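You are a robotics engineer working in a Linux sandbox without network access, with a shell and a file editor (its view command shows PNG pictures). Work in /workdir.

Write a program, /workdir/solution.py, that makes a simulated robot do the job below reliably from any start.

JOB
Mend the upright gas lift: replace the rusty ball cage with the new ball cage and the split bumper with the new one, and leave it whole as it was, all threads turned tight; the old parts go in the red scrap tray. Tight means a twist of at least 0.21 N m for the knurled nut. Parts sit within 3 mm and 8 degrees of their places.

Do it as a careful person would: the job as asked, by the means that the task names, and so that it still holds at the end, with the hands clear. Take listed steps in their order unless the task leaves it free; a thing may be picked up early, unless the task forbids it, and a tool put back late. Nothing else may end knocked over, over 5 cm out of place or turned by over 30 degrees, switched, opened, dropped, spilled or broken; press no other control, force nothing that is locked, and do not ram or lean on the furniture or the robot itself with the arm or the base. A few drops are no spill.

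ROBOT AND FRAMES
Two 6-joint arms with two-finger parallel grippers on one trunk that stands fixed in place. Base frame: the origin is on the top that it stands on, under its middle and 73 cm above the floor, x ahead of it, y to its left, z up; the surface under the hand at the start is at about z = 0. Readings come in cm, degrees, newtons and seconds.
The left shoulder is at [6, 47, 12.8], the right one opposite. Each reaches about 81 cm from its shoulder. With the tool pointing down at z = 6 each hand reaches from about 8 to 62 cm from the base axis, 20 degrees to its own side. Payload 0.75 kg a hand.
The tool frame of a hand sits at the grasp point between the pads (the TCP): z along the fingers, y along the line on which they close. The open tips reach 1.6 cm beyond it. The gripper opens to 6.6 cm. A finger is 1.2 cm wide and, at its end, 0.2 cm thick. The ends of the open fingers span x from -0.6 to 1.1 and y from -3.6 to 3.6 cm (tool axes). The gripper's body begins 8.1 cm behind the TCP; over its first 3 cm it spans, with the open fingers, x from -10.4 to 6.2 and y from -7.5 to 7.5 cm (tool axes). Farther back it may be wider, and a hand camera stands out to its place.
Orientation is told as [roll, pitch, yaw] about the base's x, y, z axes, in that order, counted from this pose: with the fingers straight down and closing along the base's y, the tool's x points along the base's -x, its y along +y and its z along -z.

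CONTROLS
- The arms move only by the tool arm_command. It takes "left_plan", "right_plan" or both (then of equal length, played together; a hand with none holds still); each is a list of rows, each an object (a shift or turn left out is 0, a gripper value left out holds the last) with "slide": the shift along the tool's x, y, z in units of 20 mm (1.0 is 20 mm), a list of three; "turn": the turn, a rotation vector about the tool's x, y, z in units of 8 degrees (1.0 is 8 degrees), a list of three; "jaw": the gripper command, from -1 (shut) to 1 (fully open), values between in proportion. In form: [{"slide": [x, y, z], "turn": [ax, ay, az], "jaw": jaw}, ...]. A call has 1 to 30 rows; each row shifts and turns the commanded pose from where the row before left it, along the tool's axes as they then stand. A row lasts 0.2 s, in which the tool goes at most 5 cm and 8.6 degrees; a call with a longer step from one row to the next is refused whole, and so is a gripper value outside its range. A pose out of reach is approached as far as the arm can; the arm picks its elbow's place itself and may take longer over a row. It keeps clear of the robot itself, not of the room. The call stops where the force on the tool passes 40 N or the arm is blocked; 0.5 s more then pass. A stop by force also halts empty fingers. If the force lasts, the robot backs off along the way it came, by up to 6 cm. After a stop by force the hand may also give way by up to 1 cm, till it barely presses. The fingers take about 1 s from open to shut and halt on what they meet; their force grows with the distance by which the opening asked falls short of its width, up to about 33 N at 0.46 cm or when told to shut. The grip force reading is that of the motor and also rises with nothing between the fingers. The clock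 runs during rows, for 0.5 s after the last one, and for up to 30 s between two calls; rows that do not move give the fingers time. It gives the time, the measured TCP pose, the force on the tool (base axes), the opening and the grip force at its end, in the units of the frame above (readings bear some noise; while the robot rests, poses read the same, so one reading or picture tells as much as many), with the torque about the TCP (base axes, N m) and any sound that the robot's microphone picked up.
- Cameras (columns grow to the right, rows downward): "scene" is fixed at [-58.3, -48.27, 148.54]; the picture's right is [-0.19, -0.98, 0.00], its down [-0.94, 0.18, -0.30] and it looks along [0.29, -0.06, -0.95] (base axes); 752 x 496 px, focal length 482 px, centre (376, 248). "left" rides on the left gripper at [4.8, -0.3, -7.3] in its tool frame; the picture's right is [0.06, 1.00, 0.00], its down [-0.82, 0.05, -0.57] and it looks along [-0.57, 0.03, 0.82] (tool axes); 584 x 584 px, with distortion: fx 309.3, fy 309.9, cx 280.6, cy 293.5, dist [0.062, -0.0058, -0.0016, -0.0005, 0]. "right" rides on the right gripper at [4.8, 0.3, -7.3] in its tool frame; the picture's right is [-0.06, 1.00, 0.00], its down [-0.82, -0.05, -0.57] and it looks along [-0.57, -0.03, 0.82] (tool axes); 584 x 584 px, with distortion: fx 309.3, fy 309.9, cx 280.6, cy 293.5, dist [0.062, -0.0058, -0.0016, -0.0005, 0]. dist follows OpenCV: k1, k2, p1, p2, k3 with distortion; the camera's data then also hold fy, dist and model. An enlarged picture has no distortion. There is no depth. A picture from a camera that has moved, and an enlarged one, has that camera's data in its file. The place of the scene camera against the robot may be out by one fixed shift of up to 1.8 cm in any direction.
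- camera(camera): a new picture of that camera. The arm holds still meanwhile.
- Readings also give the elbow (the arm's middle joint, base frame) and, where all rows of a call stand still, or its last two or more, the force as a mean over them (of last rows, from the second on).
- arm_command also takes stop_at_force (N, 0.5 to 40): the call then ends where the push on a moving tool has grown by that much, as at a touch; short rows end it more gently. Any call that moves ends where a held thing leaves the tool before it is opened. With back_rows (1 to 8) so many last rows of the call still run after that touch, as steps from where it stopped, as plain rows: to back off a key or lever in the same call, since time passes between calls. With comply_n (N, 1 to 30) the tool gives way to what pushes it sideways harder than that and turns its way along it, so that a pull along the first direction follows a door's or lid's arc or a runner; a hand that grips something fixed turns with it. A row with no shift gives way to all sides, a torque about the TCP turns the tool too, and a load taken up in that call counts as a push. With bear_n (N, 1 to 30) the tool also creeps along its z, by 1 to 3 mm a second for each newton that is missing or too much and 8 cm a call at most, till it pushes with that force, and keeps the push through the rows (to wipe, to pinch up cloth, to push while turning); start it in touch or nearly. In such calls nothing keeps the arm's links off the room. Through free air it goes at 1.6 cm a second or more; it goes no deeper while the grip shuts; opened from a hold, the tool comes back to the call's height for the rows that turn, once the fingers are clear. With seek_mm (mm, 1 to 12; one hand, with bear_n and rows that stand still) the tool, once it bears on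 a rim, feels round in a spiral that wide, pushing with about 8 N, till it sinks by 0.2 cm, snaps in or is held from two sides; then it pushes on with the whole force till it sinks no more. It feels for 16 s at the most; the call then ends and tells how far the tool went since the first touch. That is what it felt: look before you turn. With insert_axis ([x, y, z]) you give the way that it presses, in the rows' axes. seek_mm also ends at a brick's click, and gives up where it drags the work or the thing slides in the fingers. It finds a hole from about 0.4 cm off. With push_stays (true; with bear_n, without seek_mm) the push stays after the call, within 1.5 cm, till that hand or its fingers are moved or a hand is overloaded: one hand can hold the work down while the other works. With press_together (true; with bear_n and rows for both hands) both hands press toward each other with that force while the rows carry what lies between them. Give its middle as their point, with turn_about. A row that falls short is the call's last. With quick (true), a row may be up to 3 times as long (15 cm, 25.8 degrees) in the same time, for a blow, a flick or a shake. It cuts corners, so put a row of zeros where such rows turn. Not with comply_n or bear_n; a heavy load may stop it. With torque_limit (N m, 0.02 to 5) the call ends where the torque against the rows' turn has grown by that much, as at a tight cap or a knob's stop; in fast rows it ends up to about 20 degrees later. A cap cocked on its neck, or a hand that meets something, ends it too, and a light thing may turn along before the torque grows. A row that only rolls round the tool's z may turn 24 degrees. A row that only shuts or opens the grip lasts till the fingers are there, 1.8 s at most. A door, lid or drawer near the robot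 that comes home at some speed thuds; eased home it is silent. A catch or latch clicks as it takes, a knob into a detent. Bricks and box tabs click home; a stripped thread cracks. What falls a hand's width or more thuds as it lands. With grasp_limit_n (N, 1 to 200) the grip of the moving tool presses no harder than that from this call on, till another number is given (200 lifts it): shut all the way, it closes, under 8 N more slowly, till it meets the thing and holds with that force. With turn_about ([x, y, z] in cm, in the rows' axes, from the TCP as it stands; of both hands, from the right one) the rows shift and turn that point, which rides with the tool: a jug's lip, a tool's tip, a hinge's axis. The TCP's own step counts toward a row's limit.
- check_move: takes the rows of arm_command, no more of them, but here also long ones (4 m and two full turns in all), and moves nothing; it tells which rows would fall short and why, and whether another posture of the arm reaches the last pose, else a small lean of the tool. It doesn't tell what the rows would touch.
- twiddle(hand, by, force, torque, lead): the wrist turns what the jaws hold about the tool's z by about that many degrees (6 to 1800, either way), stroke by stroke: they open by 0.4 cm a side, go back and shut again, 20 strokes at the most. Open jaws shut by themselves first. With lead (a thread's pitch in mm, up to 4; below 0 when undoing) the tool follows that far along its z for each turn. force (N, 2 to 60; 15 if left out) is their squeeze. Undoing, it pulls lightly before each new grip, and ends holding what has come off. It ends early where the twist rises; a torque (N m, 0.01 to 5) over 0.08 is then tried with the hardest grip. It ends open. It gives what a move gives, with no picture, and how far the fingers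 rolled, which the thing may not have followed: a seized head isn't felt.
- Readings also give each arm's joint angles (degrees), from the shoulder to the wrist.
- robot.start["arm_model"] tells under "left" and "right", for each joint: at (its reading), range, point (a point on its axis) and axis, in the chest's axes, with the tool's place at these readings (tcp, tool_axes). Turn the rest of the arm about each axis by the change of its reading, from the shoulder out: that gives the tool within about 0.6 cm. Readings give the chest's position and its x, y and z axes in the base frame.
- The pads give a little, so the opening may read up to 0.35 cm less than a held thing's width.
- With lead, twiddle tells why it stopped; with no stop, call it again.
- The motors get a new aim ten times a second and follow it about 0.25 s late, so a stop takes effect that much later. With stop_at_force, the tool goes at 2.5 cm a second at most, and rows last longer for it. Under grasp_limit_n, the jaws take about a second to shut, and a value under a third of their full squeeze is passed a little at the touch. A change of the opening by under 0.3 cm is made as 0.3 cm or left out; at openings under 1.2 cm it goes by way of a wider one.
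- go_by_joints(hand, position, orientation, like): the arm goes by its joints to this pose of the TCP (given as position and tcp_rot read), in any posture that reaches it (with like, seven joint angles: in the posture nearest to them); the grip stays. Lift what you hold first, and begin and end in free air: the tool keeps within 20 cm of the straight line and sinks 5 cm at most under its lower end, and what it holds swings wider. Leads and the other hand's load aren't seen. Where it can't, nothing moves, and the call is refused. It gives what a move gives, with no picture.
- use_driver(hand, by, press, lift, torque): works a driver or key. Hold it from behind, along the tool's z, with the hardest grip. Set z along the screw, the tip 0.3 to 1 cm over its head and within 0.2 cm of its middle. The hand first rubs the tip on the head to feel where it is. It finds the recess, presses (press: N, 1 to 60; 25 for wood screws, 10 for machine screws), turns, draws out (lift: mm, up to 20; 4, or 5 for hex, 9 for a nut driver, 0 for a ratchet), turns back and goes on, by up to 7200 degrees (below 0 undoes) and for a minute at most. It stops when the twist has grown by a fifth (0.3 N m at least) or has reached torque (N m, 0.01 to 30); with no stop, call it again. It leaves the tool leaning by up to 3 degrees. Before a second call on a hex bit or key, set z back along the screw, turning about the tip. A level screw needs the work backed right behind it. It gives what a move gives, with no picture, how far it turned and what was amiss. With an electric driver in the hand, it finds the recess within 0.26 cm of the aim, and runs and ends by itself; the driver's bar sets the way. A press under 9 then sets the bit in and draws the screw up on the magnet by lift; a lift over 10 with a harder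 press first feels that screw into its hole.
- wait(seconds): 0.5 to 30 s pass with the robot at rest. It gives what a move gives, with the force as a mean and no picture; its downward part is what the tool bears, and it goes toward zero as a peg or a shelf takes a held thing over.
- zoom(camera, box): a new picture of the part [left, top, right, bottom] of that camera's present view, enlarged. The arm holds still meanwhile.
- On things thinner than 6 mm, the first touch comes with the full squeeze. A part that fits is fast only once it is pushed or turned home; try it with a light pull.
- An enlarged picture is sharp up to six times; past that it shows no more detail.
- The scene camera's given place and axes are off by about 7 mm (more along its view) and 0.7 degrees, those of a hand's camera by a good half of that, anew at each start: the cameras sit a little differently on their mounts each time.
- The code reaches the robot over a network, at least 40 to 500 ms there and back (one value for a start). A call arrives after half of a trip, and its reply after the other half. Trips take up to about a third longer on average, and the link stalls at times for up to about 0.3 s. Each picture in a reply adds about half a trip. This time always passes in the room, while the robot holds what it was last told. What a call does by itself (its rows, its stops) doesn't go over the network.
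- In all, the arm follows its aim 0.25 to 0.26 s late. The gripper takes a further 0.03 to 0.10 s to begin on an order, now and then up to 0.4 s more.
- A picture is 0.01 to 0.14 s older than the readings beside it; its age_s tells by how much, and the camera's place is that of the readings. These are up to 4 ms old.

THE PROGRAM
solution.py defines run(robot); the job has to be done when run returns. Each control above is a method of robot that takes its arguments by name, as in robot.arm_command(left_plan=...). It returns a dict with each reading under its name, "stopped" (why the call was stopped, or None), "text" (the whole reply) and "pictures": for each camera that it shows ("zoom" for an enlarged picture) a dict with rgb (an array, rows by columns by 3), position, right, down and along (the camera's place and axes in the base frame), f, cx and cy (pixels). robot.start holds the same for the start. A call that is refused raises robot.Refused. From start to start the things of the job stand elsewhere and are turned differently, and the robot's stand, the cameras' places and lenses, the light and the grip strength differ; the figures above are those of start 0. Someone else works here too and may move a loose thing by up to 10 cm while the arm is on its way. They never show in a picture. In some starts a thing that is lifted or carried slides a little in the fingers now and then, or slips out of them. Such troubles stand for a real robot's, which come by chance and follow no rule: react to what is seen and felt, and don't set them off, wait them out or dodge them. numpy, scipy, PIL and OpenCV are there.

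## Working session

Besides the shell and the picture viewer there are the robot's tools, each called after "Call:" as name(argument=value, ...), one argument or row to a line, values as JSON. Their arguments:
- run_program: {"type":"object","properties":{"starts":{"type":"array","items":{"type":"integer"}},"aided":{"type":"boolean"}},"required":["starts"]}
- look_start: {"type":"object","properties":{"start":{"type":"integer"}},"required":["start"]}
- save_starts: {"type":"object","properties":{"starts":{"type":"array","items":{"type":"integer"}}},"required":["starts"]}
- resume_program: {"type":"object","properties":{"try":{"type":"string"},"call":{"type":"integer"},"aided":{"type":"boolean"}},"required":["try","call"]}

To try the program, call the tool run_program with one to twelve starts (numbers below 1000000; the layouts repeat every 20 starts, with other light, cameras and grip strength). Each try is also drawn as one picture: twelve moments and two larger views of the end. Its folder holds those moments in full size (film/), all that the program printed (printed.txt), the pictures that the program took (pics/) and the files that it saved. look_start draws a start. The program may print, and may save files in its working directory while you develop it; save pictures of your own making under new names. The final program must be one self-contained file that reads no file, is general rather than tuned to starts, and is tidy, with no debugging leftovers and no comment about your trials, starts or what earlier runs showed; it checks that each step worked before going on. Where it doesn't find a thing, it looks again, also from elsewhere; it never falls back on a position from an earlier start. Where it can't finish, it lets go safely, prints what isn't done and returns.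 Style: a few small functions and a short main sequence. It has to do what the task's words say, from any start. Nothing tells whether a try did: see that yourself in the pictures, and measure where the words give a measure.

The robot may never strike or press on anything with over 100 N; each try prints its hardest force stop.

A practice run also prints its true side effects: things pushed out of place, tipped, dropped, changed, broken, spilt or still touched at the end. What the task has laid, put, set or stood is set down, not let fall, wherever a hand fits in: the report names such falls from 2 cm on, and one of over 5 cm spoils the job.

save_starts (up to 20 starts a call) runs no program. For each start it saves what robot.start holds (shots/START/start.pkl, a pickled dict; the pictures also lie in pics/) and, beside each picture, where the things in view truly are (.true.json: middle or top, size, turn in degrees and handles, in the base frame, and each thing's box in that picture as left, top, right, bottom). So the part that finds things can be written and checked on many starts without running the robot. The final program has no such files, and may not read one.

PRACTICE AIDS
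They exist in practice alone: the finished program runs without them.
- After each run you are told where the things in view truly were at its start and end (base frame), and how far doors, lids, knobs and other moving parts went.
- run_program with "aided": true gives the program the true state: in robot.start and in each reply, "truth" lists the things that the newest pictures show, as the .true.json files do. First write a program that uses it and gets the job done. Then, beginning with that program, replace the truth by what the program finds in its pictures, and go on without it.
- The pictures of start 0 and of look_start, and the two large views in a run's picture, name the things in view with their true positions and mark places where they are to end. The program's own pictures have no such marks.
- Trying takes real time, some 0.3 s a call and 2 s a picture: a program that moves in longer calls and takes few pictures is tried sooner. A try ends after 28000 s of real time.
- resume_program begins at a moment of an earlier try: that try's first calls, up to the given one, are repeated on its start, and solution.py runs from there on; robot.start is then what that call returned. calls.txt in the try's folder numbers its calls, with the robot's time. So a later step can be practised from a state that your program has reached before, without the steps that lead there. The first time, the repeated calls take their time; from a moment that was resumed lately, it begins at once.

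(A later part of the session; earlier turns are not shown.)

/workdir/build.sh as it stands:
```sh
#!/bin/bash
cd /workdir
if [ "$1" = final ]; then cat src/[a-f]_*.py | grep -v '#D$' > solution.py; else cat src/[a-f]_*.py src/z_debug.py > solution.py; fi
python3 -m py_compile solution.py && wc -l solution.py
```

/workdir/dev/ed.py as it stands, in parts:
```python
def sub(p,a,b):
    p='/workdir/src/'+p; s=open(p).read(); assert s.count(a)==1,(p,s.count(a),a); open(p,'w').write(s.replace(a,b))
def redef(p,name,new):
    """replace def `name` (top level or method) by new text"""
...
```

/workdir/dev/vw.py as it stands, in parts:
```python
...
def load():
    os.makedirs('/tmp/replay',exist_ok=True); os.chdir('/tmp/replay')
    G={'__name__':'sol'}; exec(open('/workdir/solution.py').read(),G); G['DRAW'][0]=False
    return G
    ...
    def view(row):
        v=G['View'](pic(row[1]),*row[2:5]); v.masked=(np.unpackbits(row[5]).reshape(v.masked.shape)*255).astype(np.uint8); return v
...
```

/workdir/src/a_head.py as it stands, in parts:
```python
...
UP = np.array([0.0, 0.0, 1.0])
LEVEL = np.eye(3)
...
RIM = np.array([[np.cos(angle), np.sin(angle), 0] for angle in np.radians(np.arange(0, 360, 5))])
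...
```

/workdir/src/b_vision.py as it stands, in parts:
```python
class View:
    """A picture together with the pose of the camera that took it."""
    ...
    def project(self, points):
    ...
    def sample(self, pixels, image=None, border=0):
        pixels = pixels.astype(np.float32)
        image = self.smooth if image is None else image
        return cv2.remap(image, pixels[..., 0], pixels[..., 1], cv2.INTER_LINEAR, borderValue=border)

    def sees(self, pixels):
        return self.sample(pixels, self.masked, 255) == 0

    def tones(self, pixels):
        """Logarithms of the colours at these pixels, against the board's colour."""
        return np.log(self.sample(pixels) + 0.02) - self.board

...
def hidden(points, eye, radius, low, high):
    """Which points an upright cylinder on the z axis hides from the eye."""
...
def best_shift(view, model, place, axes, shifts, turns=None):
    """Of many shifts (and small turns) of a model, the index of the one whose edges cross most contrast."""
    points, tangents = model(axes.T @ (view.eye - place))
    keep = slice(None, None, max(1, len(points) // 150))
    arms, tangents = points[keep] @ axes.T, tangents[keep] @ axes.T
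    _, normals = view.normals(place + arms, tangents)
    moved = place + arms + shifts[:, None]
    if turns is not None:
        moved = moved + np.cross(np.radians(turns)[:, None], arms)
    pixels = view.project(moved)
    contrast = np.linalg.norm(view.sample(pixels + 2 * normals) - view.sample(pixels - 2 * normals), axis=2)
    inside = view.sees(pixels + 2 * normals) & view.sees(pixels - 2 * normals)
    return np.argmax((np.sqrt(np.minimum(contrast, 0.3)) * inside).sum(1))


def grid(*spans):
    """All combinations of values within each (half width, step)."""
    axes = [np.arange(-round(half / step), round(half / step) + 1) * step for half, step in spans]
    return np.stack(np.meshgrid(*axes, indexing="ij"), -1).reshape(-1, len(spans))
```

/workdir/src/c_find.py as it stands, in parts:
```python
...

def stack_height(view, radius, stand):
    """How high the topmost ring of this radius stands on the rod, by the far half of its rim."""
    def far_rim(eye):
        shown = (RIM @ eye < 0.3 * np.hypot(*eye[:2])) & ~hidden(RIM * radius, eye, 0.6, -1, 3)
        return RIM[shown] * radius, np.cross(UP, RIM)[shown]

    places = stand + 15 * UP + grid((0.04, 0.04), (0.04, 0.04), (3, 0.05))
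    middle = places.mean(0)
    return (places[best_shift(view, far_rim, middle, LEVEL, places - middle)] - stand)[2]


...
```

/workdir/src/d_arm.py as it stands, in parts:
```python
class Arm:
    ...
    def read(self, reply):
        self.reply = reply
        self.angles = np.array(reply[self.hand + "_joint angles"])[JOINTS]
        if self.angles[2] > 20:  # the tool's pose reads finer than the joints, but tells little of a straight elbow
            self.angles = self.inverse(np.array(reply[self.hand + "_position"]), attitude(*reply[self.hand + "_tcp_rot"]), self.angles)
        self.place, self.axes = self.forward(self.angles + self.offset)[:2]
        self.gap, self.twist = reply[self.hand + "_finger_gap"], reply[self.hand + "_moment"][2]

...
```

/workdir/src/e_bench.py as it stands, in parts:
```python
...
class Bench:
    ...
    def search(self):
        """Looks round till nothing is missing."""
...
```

```bash
cd /workdir && cat > dev/top2.py <<'EOF'
exec(open('/workdir/dev/vw.py').read())
G=load(); globals().update({k:G[k] for k in 'View RIM UP LEVEL hidden grid stack_height'.split()})
def pic(f):
    p=json.load(open(f[:-4]+'.json')); p['rgb']=np.array(Image.open(f).convert('RGB')); return p
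def contrasts(view,radius,stand,d=2):
    eye=view.eye-stand-15*UP
    shown=(RIM@eye<0.3*np.hypot(*eye[:2]))&~hidden(RIM*radius,eye,0.6,-1,3)
    places=stand+15*UP+grid((0.04,0.04),(0.04,0.04),(3,0.05))
    _,normals=view.normals(stand+15*UP+RIM[shown]*radius,np.cross(UP,RIM)[shown])
    px=view.project(places[:,None]+RIM[shown]*radius)
    c=np.linalg.norm(view.sample(px+d*normals)-view.sample(px-d*normals),axis=2)
    ins=view.sees(px+d*normals)&view.sees(px-d*normals)
    return (places-stand)[:,2],c,ins
rows=[]
for f in sorted(glob.glob('/tmp/top/*.pkl')):
    for n,p,eye,axes,board,mask,stand,name,radius,top in pickle.load(open(f,'rb')):
        v=View(pic(p),eye,axes,board); v.masked=(np.unpackbits(mask).reshape(v.masked.shape)*255).astype(np.uint8)
        z,c,ins=contrasts(v,radius,stand)
        rows.append((os.path.basename(f)[:-4],n,name,top,z,c.astype(np.float16),ins,p))
pickle.dump(rows,open('/tmp/top_rows.pk','wb'))
EOF
python3 dev/top2.py; cat > /tmp/t3.py <<'EOF'
import pickle,numpy as np,collections
rows=pickle.load(open('/tmp/top_rows.pk','rb'))
M={'now':lambda c,i:(np.sqrt(np.minimum(c,.3))*i).sum(1),
   'cap.15':lambda c,i:(np.sqrt(np.minimum(c,.15))*i).sum(1),
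   'cap.1':lambda c,i:(np.sqrt(np.minimum(c,.1))*i).sum(1),
   'log':lambda c,i:(np.log(1+np.minimum(c,.3)/.01)*i).sum(1),
   'sat.03':lambda c,i:(c/(c+.03)*i).sum(1),
   'sat.06':lambda c,i:(c/(c+.06)*i).sum(1),
   'q25':lambda c,i:np.nanpercentile(np.where(i,c,np.nan),25,axis=1),
   'q15':lambda c,i:np.nanpercentile(np.where(i,c,np.nan),15,axis=1)}
import warnings; warnings.simplefilter('ignore')
for k,m in M.items():
    d=collections.defaultdict(list); bad=[]
    for run,n,name,top,z,c,i,p in rows:
        s=np.nan_to_num(m(c.astype(float),i)); o=z[s.argmax()]-top
        far=(z-top<-.25-.2)|(z-top>.42+.2)
        if -.25<o<.42: d[name].append((o,s[far].max()/s.max()))
        else: bad.append((run[:3]+run[9:],n,name[4:12],round(o,2)))
    print(k,bad)
    for name,v in d.items():
        v=np.array(v); print('   %-22s'%name,len(v),'over %.2f..%.2f'%(v[:,0].min(),v[:,0].max()),'rival',np.percentile(v[:,1],[50,90,100]).round(2))
EOF
python3 /tmp/t3.py | sed 's/np.float64//g'
```

```text
now [('031222', 161, 'outer tu', (-3.05)), ('031222', 237, 'outer tu', (-3.35)), ('031222', 313, 'outer tu', (-3.15)), ('031232', 288, 'rusty ba', (-0.58)), ('031232', 365, 'rusty ba', (-0.53)), ('031232', 441, 'rusty ba', (-0.58)), ('031306', 149, 'outer tu', (-3.55)), ('0385075', 505, 'new ball', (-1.48)), ('040204', 354, 'new bump', (-2.2)), ('040205', 484, 'new ball', (-0.63)), ('040205', 531, 'new ball', (-1.03)), ('040211', 581, 'outer tu', (-3.1)), ('040222', 263, 'lower wa', (-0.8))]
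   the outer tube         83 over -0.15..0.05 rival [0.43 0.5  0.66]
   the upper washer       83 over -0.10..0.25 rival [0.66 0.72 0.81]
   the rusty ball cage    84 over -0.13..0.22 rival [0.72 0.82 0.85]
   the lower washer       124 over -0.05..0.30 rival [0.73 0.82 0.86]
   the split bumper       82 over 0.00..0.30 rival [0.75 0.86 0.91]
   the new bumper         41 over 0.00..0.30 rival [0.87 0.91 0.94]
   the new ball cage      43 over 0.02..0.27 rival [0.94 0.99 1.  ]
cap.15 [('031222', 161, 'outer tu', (-3.1)), ('031222', 237, 'outer tu', (-3.4)), ('031222', 313, 'outer tu', (-3.15)), ('031232', 288, 'rusty ba', (-0.58)), ('031232', 365, 'rusty ba', (-0.58)), ('031232', 441, 'rusty ba', (-0.63)), ('031233', 519, 'new ball', (-0.58)), ('031306', 149, 'outer tu', (-3.45)), ('031307', 381, 'new bump', (-0.25)), ('0385075', 505, 'new ball', (-1.53)), ('040204', 354, 'new bump', (-2.25)), ('040205', 484, 'new ball', (-0.63)), ('040211', 503, 'new ball', (-2.43)), ('040211', 581, 'outer tu', (-3.15)), ('040222', 263, 'lower wa', (-0.8))]
   the outer tube         83 over -0.20..0.05 rival [0.53 0.62 0.82]
   the upper washer       83 over -0.05..0.35 rival [0.78 0.88 0.97]
   the rusty ball cage    84 over -0.23..0.27 rival [0.86 0.96 0.98]
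   the lower washer       124 over -0.05..0.35 rival [0.84 0.92 0.95]
   the split bumper       82 over -0.10..0.40 rival [0.86 0.92 0.95]
   the new bumper         40 over -0.15..0.30 rival [0.93 0.96 1.  ]
   the new ball cage      42 over -0.08..0.32 rival [0.97 0.99 1.  ]
cap.1 [('031222', 161, 'outer tu', (-3.1)), ('031222', 237, 'outer tu', (-3.4)), ('031222', 313, 'outer tu', (-3.25)), ('031232', 288, 'rusty ba', (-0.53)), ('031232', 365, 'rusty ba', (-0.33)), ('031232', 441, 'rusty ba', (-0.38)), ('031233', 220, 'rusty ba', (-0.28)), ('031304', 174, 'rusty ba', (-0.28)), ('031305', 173, 'rusty ba', (-0.28)), ('031306', 149, 'outer tu', (-3.3)), ('031306', 168, 'rusty ba', (-0.28)), ('031307', 178, 'rusty ba', (-0.28)), ('031307', 381, 'new bump', (-0.35)), ('031309', 430, 'new ball', (-0.28)), ('031310', 529, 'new ball', (-0.38)), ('0385022', 178, 'rusty ba', (-0.28)), ('0385075', 505, 'new ball', (-1.53)), ('0396002', 187, 'rusty ba', (-0.33)), ('0396002', 859, 'outer tu', (-0.25)), ('0396003', 168, 'rusty ba', (-0.33)), ('0396009', 384, 'new bump', (-0.25)), ('040204', 213, 'lower wa', (-0.25)), ('040204', 354, 'new bump', (-2.3)), ('040205', 278, 'split bu', (0.5)), ('040205', 484, 'new ball', (-0.33)), ('040211', 581, 'outer tu', (-3.15)), ('040222', 263, 'lower wa', (-0.55)), ('040232', 179, 'rusty ba', (-0.28)), ('0406001', 282, 'split bu', (0.45)), ('0406001', 462, 'new ball', (-3.23))]
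   the outer tube         82 over -0.20..0.05 rival [0.6  0.69 0.88]
   the upper washer       83 over -0.20..0.40 rival [0.86 0.95 1.  ]
   the rusty ball cage    75 over -0.23..0.27 rival [0.93 1.   1.  ]
   the lower washer       123 over -0.20..0.40 rival [0.91 0.97 0.99]
   the split bumper       80 over -0.20..0.40 rival [0.92 0.96 0.98]
   the new bumper         39 over -0.15..0.20 rival [0.98 0.99 1.  ]
   the new ball cage      41 over -0.08..0.22 rival [0.98 0.99 1.  ]
log [('031222', 161, 'outer tu', (-3.0)), ('031222', 237, 'outer tu', (-3.35)), ('031222', 313, 'outer tu', (-3.1)), ('031232', 288, 'rusty ba', (-0.58)), ('031232', 365, 'rusty ba', (-0.53)), ('031232', 441, 'rusty ba', (-0.63)), ('031306', 149, 'outer tu', (-3.45)), ('0385075', 505, 'new ball', (-1.53)), ('040204', 354, 'new bump', (-2.2)), ('040205', 484, 'new ball', (-0.63)), ('040205', 531, 'new ball', (-1.03)), ('040211', 581, 'outer tu', (-3.05)), ('040222', 263, 'lower wa', (-0.8))]
   the outer tube         83 over -0.15..0.05 rival [0.47 0.56 0.74]
   the upper washer       83 over -0.10..0.25 rival [0.72 0.81 0.88]
   the rusty ball cage    84 over -0.13..0.22 rival [0.79 0.88 0.91]
   the lower washer       124 over -0.05..0.30 rival [0.8  0.87 0.9 ]
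   the split bumper       82 over 0.00..0.30 rival [0.82 0.9  0.93]
   the new bumper         41 over 0.00..0.30 rival [0.9  0.93 0.96]
   the new ball cage      43 over 0.02..0.27 rival [0.95 0.99 0.99]
sat.03 [('031222', 161, 'outer tu', (-3.1)), ('031222', 237, 'outer tu', (-3.35)), ('031222', 313, 'outer tu', (-3.15)), ('031232', 288, 'rusty ba', (-0.58)), ('031232', 365, 'rusty ba', (-0.53)), ('031232', 441, 'rusty ba', (-0.63)), ('031306', 149, 'outer tu', (-3.45)), ('0385075', 505, 'new ball', (-1.53)), ('040204', 354, 'new bump', (-2.1)), ('040205', 484, 'new ball', (-0.63)), ('040211', 581, 'outer tu', (-3.05)), ('040222', 263, 'lower wa', (-0.8))]
   the outer tube         83 over -0.05..0.10 rival [0.54 0.63 0.81]
   the upper washer       83 over -0.10..0.25 rival [0.81 0.89 0.93]
   the rusty ball cage    84 over -0.08..0.12 rival [0.85 0.93 0.94]
   the lower washer       124 over -0.05..0.25 rival [0.88 0.93 0.95]
   the split bumper       82 over -0.05..0.30 rival [0.89 0.94 0.96]
   the new bumper         41 over 0.00..0.25 rival [0.93 0.95 0.97]
   the new ball cage      44 over -0.03..0.22 rival [0.96 0.99 1.  ]
sat.06 [('031222', 161, 'outer tu', (-3.15)), ('031222', 237, 'outer tu', (-3.35)), ('031222', 313, 'outer tu', (-3.2)), ('031232', 288, 'rusty ba', (-0.58)), ('031232', 365, 'rusty ba', (-0.53)), ('031232', 441, 'rusty ba', (-0.63)), ('031306', 149, 'outer tu', (-3.45)), ('0385075', 505, 'new ball', (-1.53)), ('040204', 354, 'new bump', (-2.1)), ('040205', 484, 'new ball', (-0.63)), ('040211', 581, 'outer tu', (-3.05)), ('040222', 263, 'lower wa', (-0.8))]
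   the outer tube         83 over -0.05..0.10 rival [0.43 0.52 0.7 ]
   the upper washer       83 over -0.10..0.25 rival [0.72 0.81 0.88]
   the rusty ball cage    84 over -0.08..0.12 rival [0.78 0.88 0.9 ]
   the lower washer       124 over -0.05..0.25 rival [0.81 0.88 0.91]
   the split bumper       82 over -0.05..0.30 rival [0.83 0.9  0.93]
   the new bumper         41 over 0.00..0.25 rival [0.9  0.92 0.95]
   the new ball cage      44 over -0.03..0.22 rival [0.94 0.98 1.  ]
q25 [('031222', 161, 'outer tu', (-3.1)), ('031222', 237, 'outer tu', (-3.3)), ('031222', 313, 'outer tu', (-3.2)), ('031232', 288, 'rusty ba', (-0.48)), ('031232', 365, 'rusty ba', (-0.58)), ('031232', 441, 'rusty ba', (-0.63)), ('031306', 149, 'outer tu', (-3.3)), ('0385021', 467, 'new ball', (-3.58)), ('0385075', 505, 'new ball', (-1.33)), ('040204', 354, 'new bump', (-2.15)), ('040204', 557, 'new ball', (-3.53)), ('040205', 484, 'new ball', (-0.58)), ('040211', 503, 'new ball', (-0.48)), ('040211', 581, 'outer tu', (-3.25)), ('040222', 263, 'lower wa', (-0.6))]
   the outer tube         83 over -0.10..0.10 rival [0.02 0.03 0.09]
   the upper washer       83 over -0.05..0.30 rival [0.27 0.45 0.62]
   the rusty ball cage    84 over -0.08..0.32 rival [0.29 0.69 0.79]
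   the lower washer       124 over -0.10..0.35 rival [0.36 0.55 0.68]
   the split bumper       82 over -0.10..0.40 rival [0.46 0.65 0.81]
   the new bumper         41 over -0.10..0.30 rival [0.43 0.52 0.61]
   the new ball cage      41 over -0.18..0.22 rival [0.75 0.93 0.97]
q15 [('031222', 161, 'outer tu', (-3.15)), ('031222', 237, 'outer tu', (-3.25)), ('031222', 313, 'outer tu', (-3.3)), ('031232', 288, 'rusty ba', (-0.63)), ('031232', 365, 'rusty ba', (-0.63)), ('031232', 441, 'rusty ba', (-0.63)), ('031233', 519, 'new ball', (-2.18)), ('031304', 461, 'new ball', (-3.18)), ('031306', 149, 'outer tu', (-3.25)), ('038414', 442, 'new ball', (-2.43)), ('0385021', 467, 'new ball', (-3.58)), ('0385075', 505, 'new ball', (-1.48)), ('0396002', 634, 'new ball', (-0.73)), ('040204', 354, 'new bump', (-2.15)), ('040205', 484, 'new ball', (-0.68)), ('040205', 531, 'new ball', (-1.08)), ('040205', 535, 'new ball', (-1.03)), ('040205', 537, 'new ball', (-0.38)), ('040211', 503, 'new ball', (-0.48)), ('040211', 581, 'outer tu', (-3.1)), ('040222', 263, 'lower wa', (-0.8)), ('040232', 301, 'split bu', (0.45))]
   the outer tube         83 over -0.05..0.10 rival [0.02 0.03 0.08]
   the upper washer       83 over -0.10..0.35 rival [0.26 0.48 0.74]
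   the rusty ball cage    84 over -0.13..0.27 rival [0.21 0.66 0.82]
   the lower washer       124 over -0.10..0.30 rival [0.38 0.58 0.68]
   the split bumper       81 over -0.15..0.40 rival [0.49 0.66 0.8 ]
   the new bumper         41 over -0.05..0.30 rival [0.44 0.55 0.62]
   the new ball cage      35 over -0.13..0.27 rival [0.73 0.92 0.99]
```

```bash
cd /workdir && sed -i 's/c=np.linalg.norm(view.sample(px+d\*normals)-view.sample(px-d\*normals),axis=2)/c=view.tones(px+d*normals)-view.tones(px-d*normals)/' dev/top2.py && python3 dev/top2.py; cat > /tmp/t3.py <<'EOF'
import pickle,numpy as np,collections
rows=pickle.load(open('/tmp/top_rows.pk','rb'))
def mk(w,s):
    def f(c,i):
        c=np.sqrt((w*c.mean(2))**2+(np.diff(c)**2).sum(2)); return (c/(c+s)*i).sum(1)
    return f
def mv(w):
    def f(c,i):
        c=(c*i[...,None]).mean(1); return np.sqrt((w*c.mean(1))**2+(np.diff(c)**2).sum(1))
    return f
M={'w%.2f s%.2f'%(w,s):mk(w,s) for w,s in ((0,.1),(0,.3),(.1,.3),(.25,.3))}
M.update({'mean %.2f'%w:mv(w) for w in (0,.2)})
for k,m in M.items():
    d=collections.defaultdict(list); bad=[]
    for run,n,name,top,z,c,i,p in rows:
        s=np.nan_to_num(m(c.astype(np.float32),i)); o=z[s.argmax()]-top
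        far=(z-top<-.25-.2)|(z-top>.42+.2)
        if -.25<o<.42: d[name].append((o,s[far].max()/s.max()))
        else: bad.append('%s#%d %s %.2f'%(run[:3]+run[9:],n,name[4:12],o))
    print(k,len(bad),bad[:16])
    for name,v in d.items():
        v=np.array(v); print('   %-22s'%name,len(v),'over %.2f..%.2f'%(v[:,0].min(),v[:,0].max()),'rival',np.percentile(v[:,1],[50,90,100]).round(2))
EOF
python3 /tmp/t3.py
```

```text
w0.00 s0.10 89 ['031222#146 outer tu -0.30', '031222#161 outer tu -3.30', '031222#237 outer tu -3.45', '031222#313 outer tu -3.45', '031232#160 outer tu -0.30', '031232#288 rusty ba -0.58', '031232#365 rusty ba -0.58', '031232#441 rusty ba -0.58', '031233#177 outer tu -0.35', '031233#682 outer tu -0.30', '031303#150 outer tu -0.30', '031303#668 outer tu -0.30', '031304#133 outer tu -0.35', '031304#564 outer tu -0.25', '031305#143 outer tu -0.35', '031305#592 outer tu -0.25']
   the upper washer       83 over -0.10..0.20 rival [0.83 0.9  0.95]
   the rusty ball cage    84 over -0.18..0.07 rival [0.85 0.93 0.94]
   the lower washer       124 over -0.10..0.25 rival [0.84 0.89 0.93]
   the split bumper       82 over -0.10..0.20 rival [0.87 0.92 0.94]
   the new bumper         41 over 0.10..0.30 rival [0.93 0.95 0.97]
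   the new ball cage      44 over 0.07..0.27 rival [0.67 0.75 0.77]
   the outer tube         6 over -0.20..-0.15 rival [0.62 0.71 0.76]
w0.00 s0.30 88 ['031222#146 outer tu -0.30', '031222#161 outer tu -3.30', '031222#237 outer tu -3.40', '031222#313 outer tu -3.20', '031232#160 outer tu -0.30', '031232#288 rusty ba -0.58', '031232#365 rusty ba -0.58', '031232#441 rusty ba -0.58', '031233#177 outer tu -0.35', '031233#682 outer tu -0.30', '031303#150 outer tu -0.30', '031303#668 outer tu -0.30', '031304#133 outer tu -0.35', '031304#564 outer tu -0.25', '031305#143 outer tu -0.35', '031305#592 outer tu -0.25']
   the upper washer       83 over -0.10..0.20 rival [0.77 0.84 0.91]
   the rusty ball cage    84 over -0.18..0.07 rival [0.77 0.87 0.9 ]
   the lower washer       124 over -0.10..0.25 rival [0.77 0.83 0.88]
   the split bumper       82 over -0.10..0.20 rival [0.8  0.88 0.9 ]
   the new bumper         41 over 0.10..0.30 rival [0.85 0.9  0.93]
   the new ball cage      44 over 0.07..0.27 rival [0.59 0.68 0.7 ]
   the outer tube         7 over -0.20..-0.15 rival [0.55 0.6  0.67]
w0.10 s0.30 82 ['031222#146 outer tu -0.25', '031222#161 outer tu -3.30', '031222#237 outer tu -3.40', '031222#313 outer tu -3.20', '031232#160 outer tu -0.25', '031232#288 rusty ba -0.58', '031232#365 rusty ba -0.58', '031232#441 rusty ba -0.58', '031233#177 outer tu -0.35', '031233#682 outer tu -0.25', '031303#150 outer tu -0.30', '031303#668 outer tu -0.25', '031304#133 outer tu -0.30', '031304#564 outer tu -0.25', '031305#143 outer tu -0.30', '031305#592 outer tu -0.25']
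   the upper washer       83 over -0.10..0.20 rival [0.76 0.84 0.91]
   the rusty ball cage    84 over -0.18..0.07 rival [0.77 0.87 0.89]
   the lower washer       124 over -0.10..0.25 rival [0.76 0.82 0.88]
   the split bumper       82 over -0.10..0.20 rival [0.8  0.87 0.9 ]
   the new bumper         41 over 0.10..0.30 rival [0.85 0.9  0.93]
   the new ball cage      44 over 0.07..0.27 rival [0.59 0.68 0.7 ]
   the outer tube         13 over -0.25..-0.10 rival [0.54 0.61 0.66]
w0.25 s0.30 12 ['031222#161 outer tu -3.25', '031222#237 outer tu -3.40', '031222#313 outer tu -3.35', '031232#288 rusty ba -0.58', '031232#365 rusty ba -0.58', '031232#441 rusty ba -0.58', '031306#149 outer tu -3.60', '0385075#505 new ball -1.53', '040204#354 new bump -1.10', '040205#484 new ball -0.63', '040211#581 outer tu -3.15', '040222#263 lower wa -0.80']
   the outer tube         83 over -0.20..-0.05 rival [0.58 0.71 0.82]
   the upper washer       83 over -0.10..0.20 rival [0.73 0.81 0.88]
   the rusty ball cage    84 over -0.13..0.07 rival [0.76 0.86 0.89]
   the lower washer       124 over -0.10..0.25 rival [0.75 0.81 0.87]
   the split bumper       82 over -0.05..0.20 rival [0.79 0.86 0.88]
   the new bumper         41 over 0.10..0.30 rival [0.85 0.9  0.93]
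   the new ball cage      44 over 0.07..0.27 rival [0.63 0.68 0.72]
mean 0.00 88 ['031222#146 outer tu -0.30', '031222#161 outer tu -4.80', '031222#237 outer tu -4.80', '031222#313 outer tu -4.80', '031232#160 outer tu -0.30', '031232#288 rusty ba -0.58', '031232#365 rusty ba -0.58', '031232#441 rusty ba -0.58', '031233#177 outer tu -0.35', '031233#682 outer tu -0.30', '031303#150 outer tu -0.30', '031303#668 outer tu -0.30', '031304#133 outer tu -0.35', '031304#564 outer tu -0.25', '031305#143 outer tu -0.35', '031305#592 outer tu -0.25']
   the upper washer       83 over -0.10..0.15 rival [0.64 0.72 0.83]
   the rusty ball cage    84 over -0.18..0.07 rival [0.67 0.78 0.82]
   the lower washer       124 over -0.10..0.25 rival [0.69 0.76 0.8 ]
   the split bumper       82 over -0.05..0.20 rival [0.74 0.79 0.86]
   the new bumper         41 over 0.05..0.30 rival [0.7  0.76 0.82]
   the new ball cage      44 over 0.07..0.32 rival [0.55 0.64 0.66]
   the outer tube         7 over -0.20..-0.15 rival [0.42 0.51 0.57]
mean 0.20 13 ['031222#161 outer tu -3.15', '031222#237 outer tu -3.35', '031222#313 outer tu -3.25', '031232#288 rusty ba -0.58', '031232#365 rusty ba -0.58', '031232#441 rusty ba -0.58', '031306#149 outer tu -3.65', '031307#145 outer tu -0.25', '0385075#505 new ball -1.28', '040204#354 new bump -1.05', '040205#484 new ball -0.63', '040211#581 outer tu -3.10', '040222#263 lower wa -0.80']
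   the outer tube         82 over -0.20..-0.05 rival [0.45 0.59 0.73]
   the upper washer       83 over -0.20..0.15 rival [0.61 0.7  0.79]
   the rusty ball cage    84 over -0.13..0.07 rival [0.65 0.77 0.81]
   the lower washer       124 over -0.10..0.25 rival [0.69 0.77 0.81]
   the split bumper       82 over -0.10..0.20 rival [0.73 0.78 0.84]
   the new bumper         41 over 0.05..0.30 rival [0.7  0.76 0.82]
   the new ball cage      44 over 0.07..0.27 rival [0.54 0.62 0.65]
```

```bash
cd /workdir && grep -B8 -A8 "cage -1.48" runs/038_start5075/out.txt | cut -c1-200; sed -i 's/c=view.tones(px+d\*normals)-view.tones(px-d\*normals)/c=view.sample(px+d*normals)-view.sample(px-d*normals)/; s/,d=2)/,d=1.5)/' dev/top2.py && python3 dev/top2.py; sed -i "s/^M={.*/M={}/; s/for w in (0,.2)/for w in (0,.1,.2,.3,.5)/" /tmp/t3.py; python3 /tmp/t3.py
```

```text
      truth [([30.5, 9.0, 17.5], -90.0, 0)] stand [([30.5, 9.1, 10.3], -89.0, 0)]
     lower 15.46 [0. 0.] [-0.04 -0.03 -0.05] [2.4, -3.8, 3.4]
     lower 14.95 [0. 0.] [-0.01 -0.02 0.08] [2.0, -3.2, 5.9]
   held the new ball cage [ 0.28 -0. 1.61] lean [-0.08 0.51] 0.83 1 0
      truth [([30.5, 9.0, 16.6], -90.0, 0)] stand [([30.5, 9.1, 10.3], -89.0, 0)]
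  #502 arm_command STOPPED stopped in row 1 (left hand): the force on the tool passed its limit at 40 N (the readings are from after the stop); the commanded pose is now the measured one
   stand [30.54 8.83 1. ] 0.60
   stand [30.54 8.83 1. ] 0.60
   on top the new ball cage -1.48
SETBACK #505 the new ball cage does not sit in its place
   stand [30.54 8.82 1.01] 0.67
   on top the new ball cage 0.02
STEP put_on the new ball cage
   stand [30.53 8.85 1.02] 0.71
   on top the new ball cage 0.02
STEP put_on the upper washer
   spotted? the upper washer [32.52 27.29 1.18] 0.87 tone [-0.29 0.11 0.25] dist 14
mean 0.00 12 ['031222#161 outer tu -3.10', '031222#237 outer tu -3.25', '031222#313 outer tu -3.20', '031232#288 rusty ba -0.58', '031232#365 rusty ba -0.58', '031232#441 rusty ba -0.53', '031306#149 outer tu -3.50', '0385075#505 new ball -1.48', '040204#354 new bump -1.15', '040205#484 new ball -0.63', '040211#581 outer tu -3.05', '040222#263 lower wa -0.85']
   the outer tube         83 over -0.10..0.10 rival [0.21 0.27 0.39]
   the upper washer       83 over -0.10..0.15 rival [0.42 0.48 0.62]
   the rusty ball cage    84 over -0.13..0.12 rival [0.68 0.76 0.8 ]
   the lower washer       124 over -0.10..0.20 rival [0.56 0.68 0.8 ]
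   the split bumper       82 over -0.10..0.15 rival [0.6  0.74 0.85]
   the new bumper         41 over 0.00..0.25 rival [0.65 0.7  0.73]
   the new ball cage      44 over -0.08..0.22 rival [0.6  0.82 0.94]
mean 0.10 12 ['031222#161 outer tu -3.10', '031222#237 outer tu -3.25', '031222#313 outer tu -3.20', '031232#288 rusty ba -0.58', '031232#365 rusty ba -0.58', '031232#441 rusty ba -0.53', '031306#149 outer tu -3.50', '0385075#505 new ball -1.48', '040204#354 new bump -1.15', '040205#484 new ball -0.63', '040211#581 outer tu -3.05', '040222#263 lower wa -0.85']
   the outer tube         83 over -0.10..0.10 rival [0.21 0.26 0.37]
   the upper washer       83 over -0.10..0.15 rival [0.41 0.48 0.61]
   the rusty ball cage    84 over -0.13..0.12 rival [0.67 0.75 0.79]
   the lower washer       124 over -0.10..0.20 rival [0.56 0.69 0.8 ]
   the split bumper       82 over -0.10..0.15 rival [0.6  0.74 0.85]
   the new bumper         41 over 0.00..0.25 rival [0.65 0.7  0.73]
   the new ball cage      44 over -0.03..0.27 rival [0.54 0.71 0.79]
mean 0.20 12 ['031222#161 outer tu -3.10', '031222#237 outer tu -3.25', '031222#313 outer tu -3.20', '031232#288 rusty ba -0.58', '031232#365 rusty ba -0.58', '031232#441 rusty ba -0.53', '031306#149 outer tu -3.50', '0385075#505 new ball -1.48', '040204#354 new bump -1.10', '040205#484 new ball -0.63', '040211#581 outer tu -3.05', '040222#263 lower wa -0.85']
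   the outer tube         83 over -0.05..0.10 rival [0.19 0.24 0.35]
   the upper washer       83 over -0.10..0.15 rival [0.4  0.47 0.59]
   the rusty ball cage    84 over -0.08..0.12 rival [0.62 0.74 0.77]
   the lower washer       124 over -0.10..0.20 rival [0.57 0.7  0.8 ]
   the split bumper       82 over -0.10..0.20 rival [0.59 0.74 0.85]
   the new bumper         41 over 0.00..0.25 rival [0.64 0.7  0.73]
   the new ball cage      44 over -0.03..0.22 rival [0.47 0.61 0.7 ]
mean 0.30 12 ['031222#161 outer tu -3.10', '031222#237 outer tu -3.20', '031222#313 outer tu -3.20', '031232#288 rusty ba -0.68', '031232#365 rusty ba -0.58', '031232#441 rusty ba -0.53', '031306#149 outer tu -3.50', '0385075#505 new ball -1.48', '040204#354 new bump -2.00', '040205#484 new ball -0.63', '040211#581 outer tu -3.05', '040222#263 lower wa -0.90']
   the outer tube         83 over -0.05..0.10 rival [0.17 0.22 0.33]
   the upper washer       83 over -0.10..0.15 rival [0.39 0.45 0.55]
   the rusty ball cage    84 over -0.08..0.12 rival [0.55 0.71 0.76]
   the lower washer       124 over -0.10..0.20 rival [0.59 0.71 0.8 ]
   the split bumper       82 over -0.10..0.20 rival [0.58 0.75 0.85]
   the new bumper         41 over 0.00..0.25 rival [0.64 0.69 0.73]
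   the new ball cage      44 over 0.02..0.22 rival [0.45 0.54 0.62]
mean 0.50 12 ['031222#161 outer tu -3.05', '031222#237 outer tu -3.20', '031222#313 outer tu -3.20', '031232#288 rusty ba -0.68', '031232#365 rusty ba -0.58', '031232#441 rusty ba -0.53', '031306#149 outer tu -3.50', '0385075#505 new ball -1.48', '040204#354 new bump -2.00', '040205#484 new ball -0.63', '040211#581 outer tu -3.00', '040222#263 lower wa -0.95']
   the outer tube         83 over -0.05..0.10 rival [0.15 0.2  0.29]
   the upper washer       83 over -0.10..0.15 rival [0.37 0.44 0.54]
   the rusty ball cage    84 over -0.08..0.12 rival [0.44 0.64 0.74]
   the lower washer       124 over -0.10..0.20 rival [0.65 0.77 0.86]
   the split bumper       82 over -0.10..0.20 rival [0.57 0.78 0.84]
   the new bumper         41 over 0.00..0.25 rival [0.64 0.69 0.73]
   the new ball cage      44 over 0.02..0.22 rival [0.44 0.53 0.61]
```

```bash
cd /workdir && python3 - <<'EOF'
exec(open('/workdir/dev/ed.py').read())
redef('c_find.py','stack_height','''def stack_height(view, radius, stand):
    """How high the topmost ring of this radius stands on the rod, by the change of colour across the far half of its rim."""
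    eye = view.eye - stand - 15 * UP
    rim = radius * RIM[(RIM @ eye < 0.3 * np.hypot(*eye[:2])) & ~hidden(radius * RIM, eye, 0.6, -1, 3)]
    shifts = 15 * UP + grid((0.04, 0.04), (0.04, 0.04), (3, 0.05))
    pixels, normals = view.normals(stand + shifts[:, None] + rim, np.cross(UP, rim))
    change = view.change(pixels, 1.5 * normals).mean(1)
    return shifts[np.argmax((0.3 * change.mean(1)) ** 2 + (np.diff(change) ** 2).sum(1)), 2]
''')
sub('b_vision.py','''    def tones(self, pixels):''','''    def change(self, pixels, steps):
        """How the colour changes from a step before each pixel to a step beyond it, where both are in view."""
        seen = self.sees(pixels + steps) & self.sees(pixels - steps)
        return (self.sample(pixels + steps) - self.sample(pixels - steps)) * seen[..., None]

    def tones(self, pixels):''')
sub('b_vision.py','''    pixels = view.project(moved)
    contrast = np.linalg.norm(view.sample(pixels + 2 * normals) - view.sample(pixels - 2 * normals), axis=2)
    inside = view.sees(pixels + 2 * normals) & view.sees(pixels - 2 * normals)
    return np.argmax((np.sqrt(np.minimum(contrast, 0.3)) * inside).sum(1))''','''    contrast = np.linalg.norm(view.change(view.project(moved), 2 * normals), axis=2)
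    return np.argmax(np.sqrt(np.minimum(contrast, 0.3)).sum(1))''')
EOF
./build.sh && cat > /tmp/t4.py <<'EOF'
exec(open('/workdir/dev/vw.py').read())
import collections,time
G=load()
def pic(f):
    p=json.load(open(f[:-4]+'.json')); p['rgb']=np.array(Image.open(f).convert('RGB')); return p
d=collections.defaultdict(list); bad=[]
for f in sorted(glob.glob('/tmp/top/*.pkl')):
    for n,p,eye,axes,board,mask,stand,name,radius,top in pickle.load(open(f,'rb')):
        v=G['View'](pic(p),eye,axes,board); v.masked=(np.unpackbits(mask).reshape(v.masked.shape)*255).astype(np.uint8)
        o=G['stack_height'](v,radius,stand)-top
        d[name].append(o) if -.25<o<.42 else bad.append('%s#%d %s %.2f'%(f[9:-4],n,name,o))
print(bad)
for k,v in d.items(): print(k,len(v),np.percentile(v,[0,50,100]))
EOF
python3 /tmp/t4.py
```

```text
1403 solution.py
['031_start222#161 the outer tube -3.10', '031_start222#237 the outer tube -3.20', '031_start222#313 the outer tube -3.20', '031_start232#288 the rusty ball cage -0.58', '031_start232#365 the rusty ball cage -0.58', '031_start232#441 the rusty ball cage -0.53', '031_start306#149 the outer tube -3.50', '038_start5075#505 the new ball cage -1.38', '040_start204#354 the new bumper -2.00', '040_start205#484 the new ball cage -0.63', '040_start211#581 the outer tube -3.05', '040_start222#263 the lower washer -0.90']
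the outer tube 83 [-0.05  0.    0.1 ]
the upper washer 83 [-0.1   0.    0.15]
the rusty ball cage 84 [-0.13  0.02  0.12]
the lower washer 124 [-0.1   0.05  0.2 ]
the split bumper 82 [-0.1   0.05  0.2 ]
the new bumper 41 [0.   0.15 0.25]
the new ball cage 44 [0.02 0.12 0.22]
```

```bash
cd /workdir && cat > dev/margins.py <<'EOF'
import re,glob,sys,numpy as np,collections
d=collections.defaultdict(list)
num=r'-?\d+\.?\d*'
for pat in sys.argv[1:]:
  for f in sorted(glob.glob('/workdir/runs/%s/out.txt'%pat)):
    step=''
    for l in open(f):
        if l.startswith('STEP'): step=l[5:].strip()
        n=[float(x) for x in re.findall(num,l)]
        s=l.split()
        if not s: continue
        tag=f[14:-8]
        if s[0]=='stand': d['stand '+step].append((n[-1],tag))
        elif s[0]=='nut' and s[1].startswith('['): d['nut'].append((n[-1],tag))
        elif s[0]=='held' and n[-2:]==[1,0]: d['held '+' '.join(s[2:4])].append((n[-3],tag))
        elif len(s)>1 and s[1]=='mount': d['mount'].append((n[0],tag))
        elif len(s)>1 and s[1]=='sight': d['sight'].append((n[-1],tag))
        elif s[0]=='spotted?' and n[-1]<19:
            m=re.search(r'\[?([\d. ]+)\]? tone',l); d['spot '+' '.join(s[2:4])].append((float(m.group(1).split()[0]),tag))
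for k,v in sorted(d.items()):
    a=np.array([x for x,_ in v]); print('%-40s'%k,len(a),np.percentile(a,[1,5,50]).round(2),sorted(v)[:3])
EOF
python3 dev/margins.py '038*' '039*' '040*'
```

```text
held knurled nut                         225 [0.83 0.86 0.92] [(0.33, '040_start211'), (0.78, '038_start5075'), (0.83, '039_start6011')]
held lower washer                        315 [0.76 0.8  0.96] [(0.72, '040_start6001'), (0.76, '038_start5075'), (0.76, '039_start6004')]
held new ball                            218 [0.75 0.8  0.93] [(0.73, '040_start211'), (0.74, '039_start6007'), (0.75, '039_start6002')]
held new bumper                          242 [0.55 0.72 0.9 ] [(0.35, '038_start5026'), (0.47, '039_start6009'), (0.53, '039_start6002')]
held outer tube                          299 [0.75 0.81 0.96] [(0.46, '038_start5005'), (0.47, '038_start5005'), (0.6, '038_start5046')]
held rusty ball                          154 [0.76 0.79 0.87] [(0.75, '039_start6004'), (0.75, '039_start6007'), (0.76, '040_start232')]
held split bumper                        159 [0.79 0.81 0.91] [(0.71, '039_start6010'), (0.78, '038_start5046'), (0.79, '038_start5074')]
held upper washer                        311 [0.7  0.78 0.95] [(0.52, '039_start6008'), (0.68, '038_start5076'), (0.69, '039_start6009')]
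mount                                    64 [0.89 0.99 1.  ] [(0.86, '038_start5072'), (0.9, '038_start5075'), (0.95, '039_start6009')]
nut                                      830 [0.75 0.82 0.89] [(0.27, '040_start209'), (0.27, '040_start6001'), (0.29, '039_start6001')]
sight                                    256 [0.73 0.75 0.81] [(0.7, '038_start5076'), (0.72, '038_start5047'), (0.72, '039_start6007')]
spot knurled nut                         68 [0.81 0.86 0.92] [(0.76, '040_start209'), (0.84, '039_start6011'), (0.85, '039_start6007')]
spot lower washer                        65 [0.05 0.82 0.89] [(0.01, '038_start5074'), (0.07, '039_start6007'), (0.81, '039_start6004')]
spot new ball                            64 [0.87 0.87 0.95] [(0.87, '039_start6002'), (0.87, '039_start6004'), (0.87, '039_start6007')]
spot new bumper                          80 [0.95 0.97 0.98] [(0.95, '038_start5075'), (0.95, '040_start204'), (0.96, '038_start5021')]
spot rusty ball                          124 [0.83 0.9  0.94] [(0.77, '040_start232'), (0.82, '040_start232'), (0.87, '038_start5075')]
spot split bumper                        136 [0.18 0.94 0.97] [(0.08, '040_start208'), (0.18, '040_start209'), (0.19, '039_start6000')]
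spot upper washer                        62 [0.82 0.83 0.89] [(0.82, '039_start6002'), (0.82, '039_start6003'), (0.82, '040_start232')]
stand put_on the lower washer            127 [0.69 0.71 0.78] [(0.68, '040_start208'), (0.69, '039_start6009'), (0.69, '040_start211')]
stand put_on the new ball cage           130 [0.62 0.69 0.8 ] [(0.6, '038_start5075'), (0.6, '038_start5075'), (0.67, '038_start5075')]
stand put_on the new bumper              127 [0.67 0.7  0.86] [(0.66, '039_start6008'), (0.67, '040_start208'), (0.67, '040_start222')]
stand put_on the outer tube              134 [0.26 0.28 0.38] [(0.23, '038_start5006'), (0.25, '038_start5005'), (0.27, '038_start5075')]
stand put_on the upper washer            125 [0.68 0.7  0.8 ] [(0.65, '039_start6009'), (0.68, '038_start5005'), (0.69, '039_start6004')]
stand screw_on the knurled nut           127 [0.68 0.7  0.85] [(0.64, '038_start5022'), (0.68, '039_start6010'), (0.69, '039_start6002')]
stand take_off the knurled nut           36 [0.76 0.77 0.8 ] [(0.76, '038_start5074'), (0.76, '039_start6008'), (0.77, '039_start6005')]
stand take_off the lower washer          63 [0.72 0.76 0.8 ] [(0.7, '039_start6002'), (0.74, '038_start5076'), (0.75, '040_start209')]
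stand take_off the outer tube            62 [0.74 0.76 0.84] [(0.73, '039_start6002'), (0.74, '038_start5074'), (0.75, '040_start204')]
stand take_off the rusty ball cage       62 [0.72 0.75 0.81] [(0.71, '040_start208'), (0.73, '039_start6002'), (0.75, '038_start5022')]
stand take_off the split bumper          62 [0.73 0.74 0.79] [(0.73, '038_start5075'), (0.73, '039_start6002'), (0.73, '039_start6008')]
stand take_off the upper washer          62 [0.77 0.77 0.85] [(0.76, '040_start208'), (0.77, '039_start6008'), (0.77, '039_start6009')]
```

```bash
cd /workdir && cp -r src src_ctx8a && ./build.sh
```

```text
1403 solution.py
```

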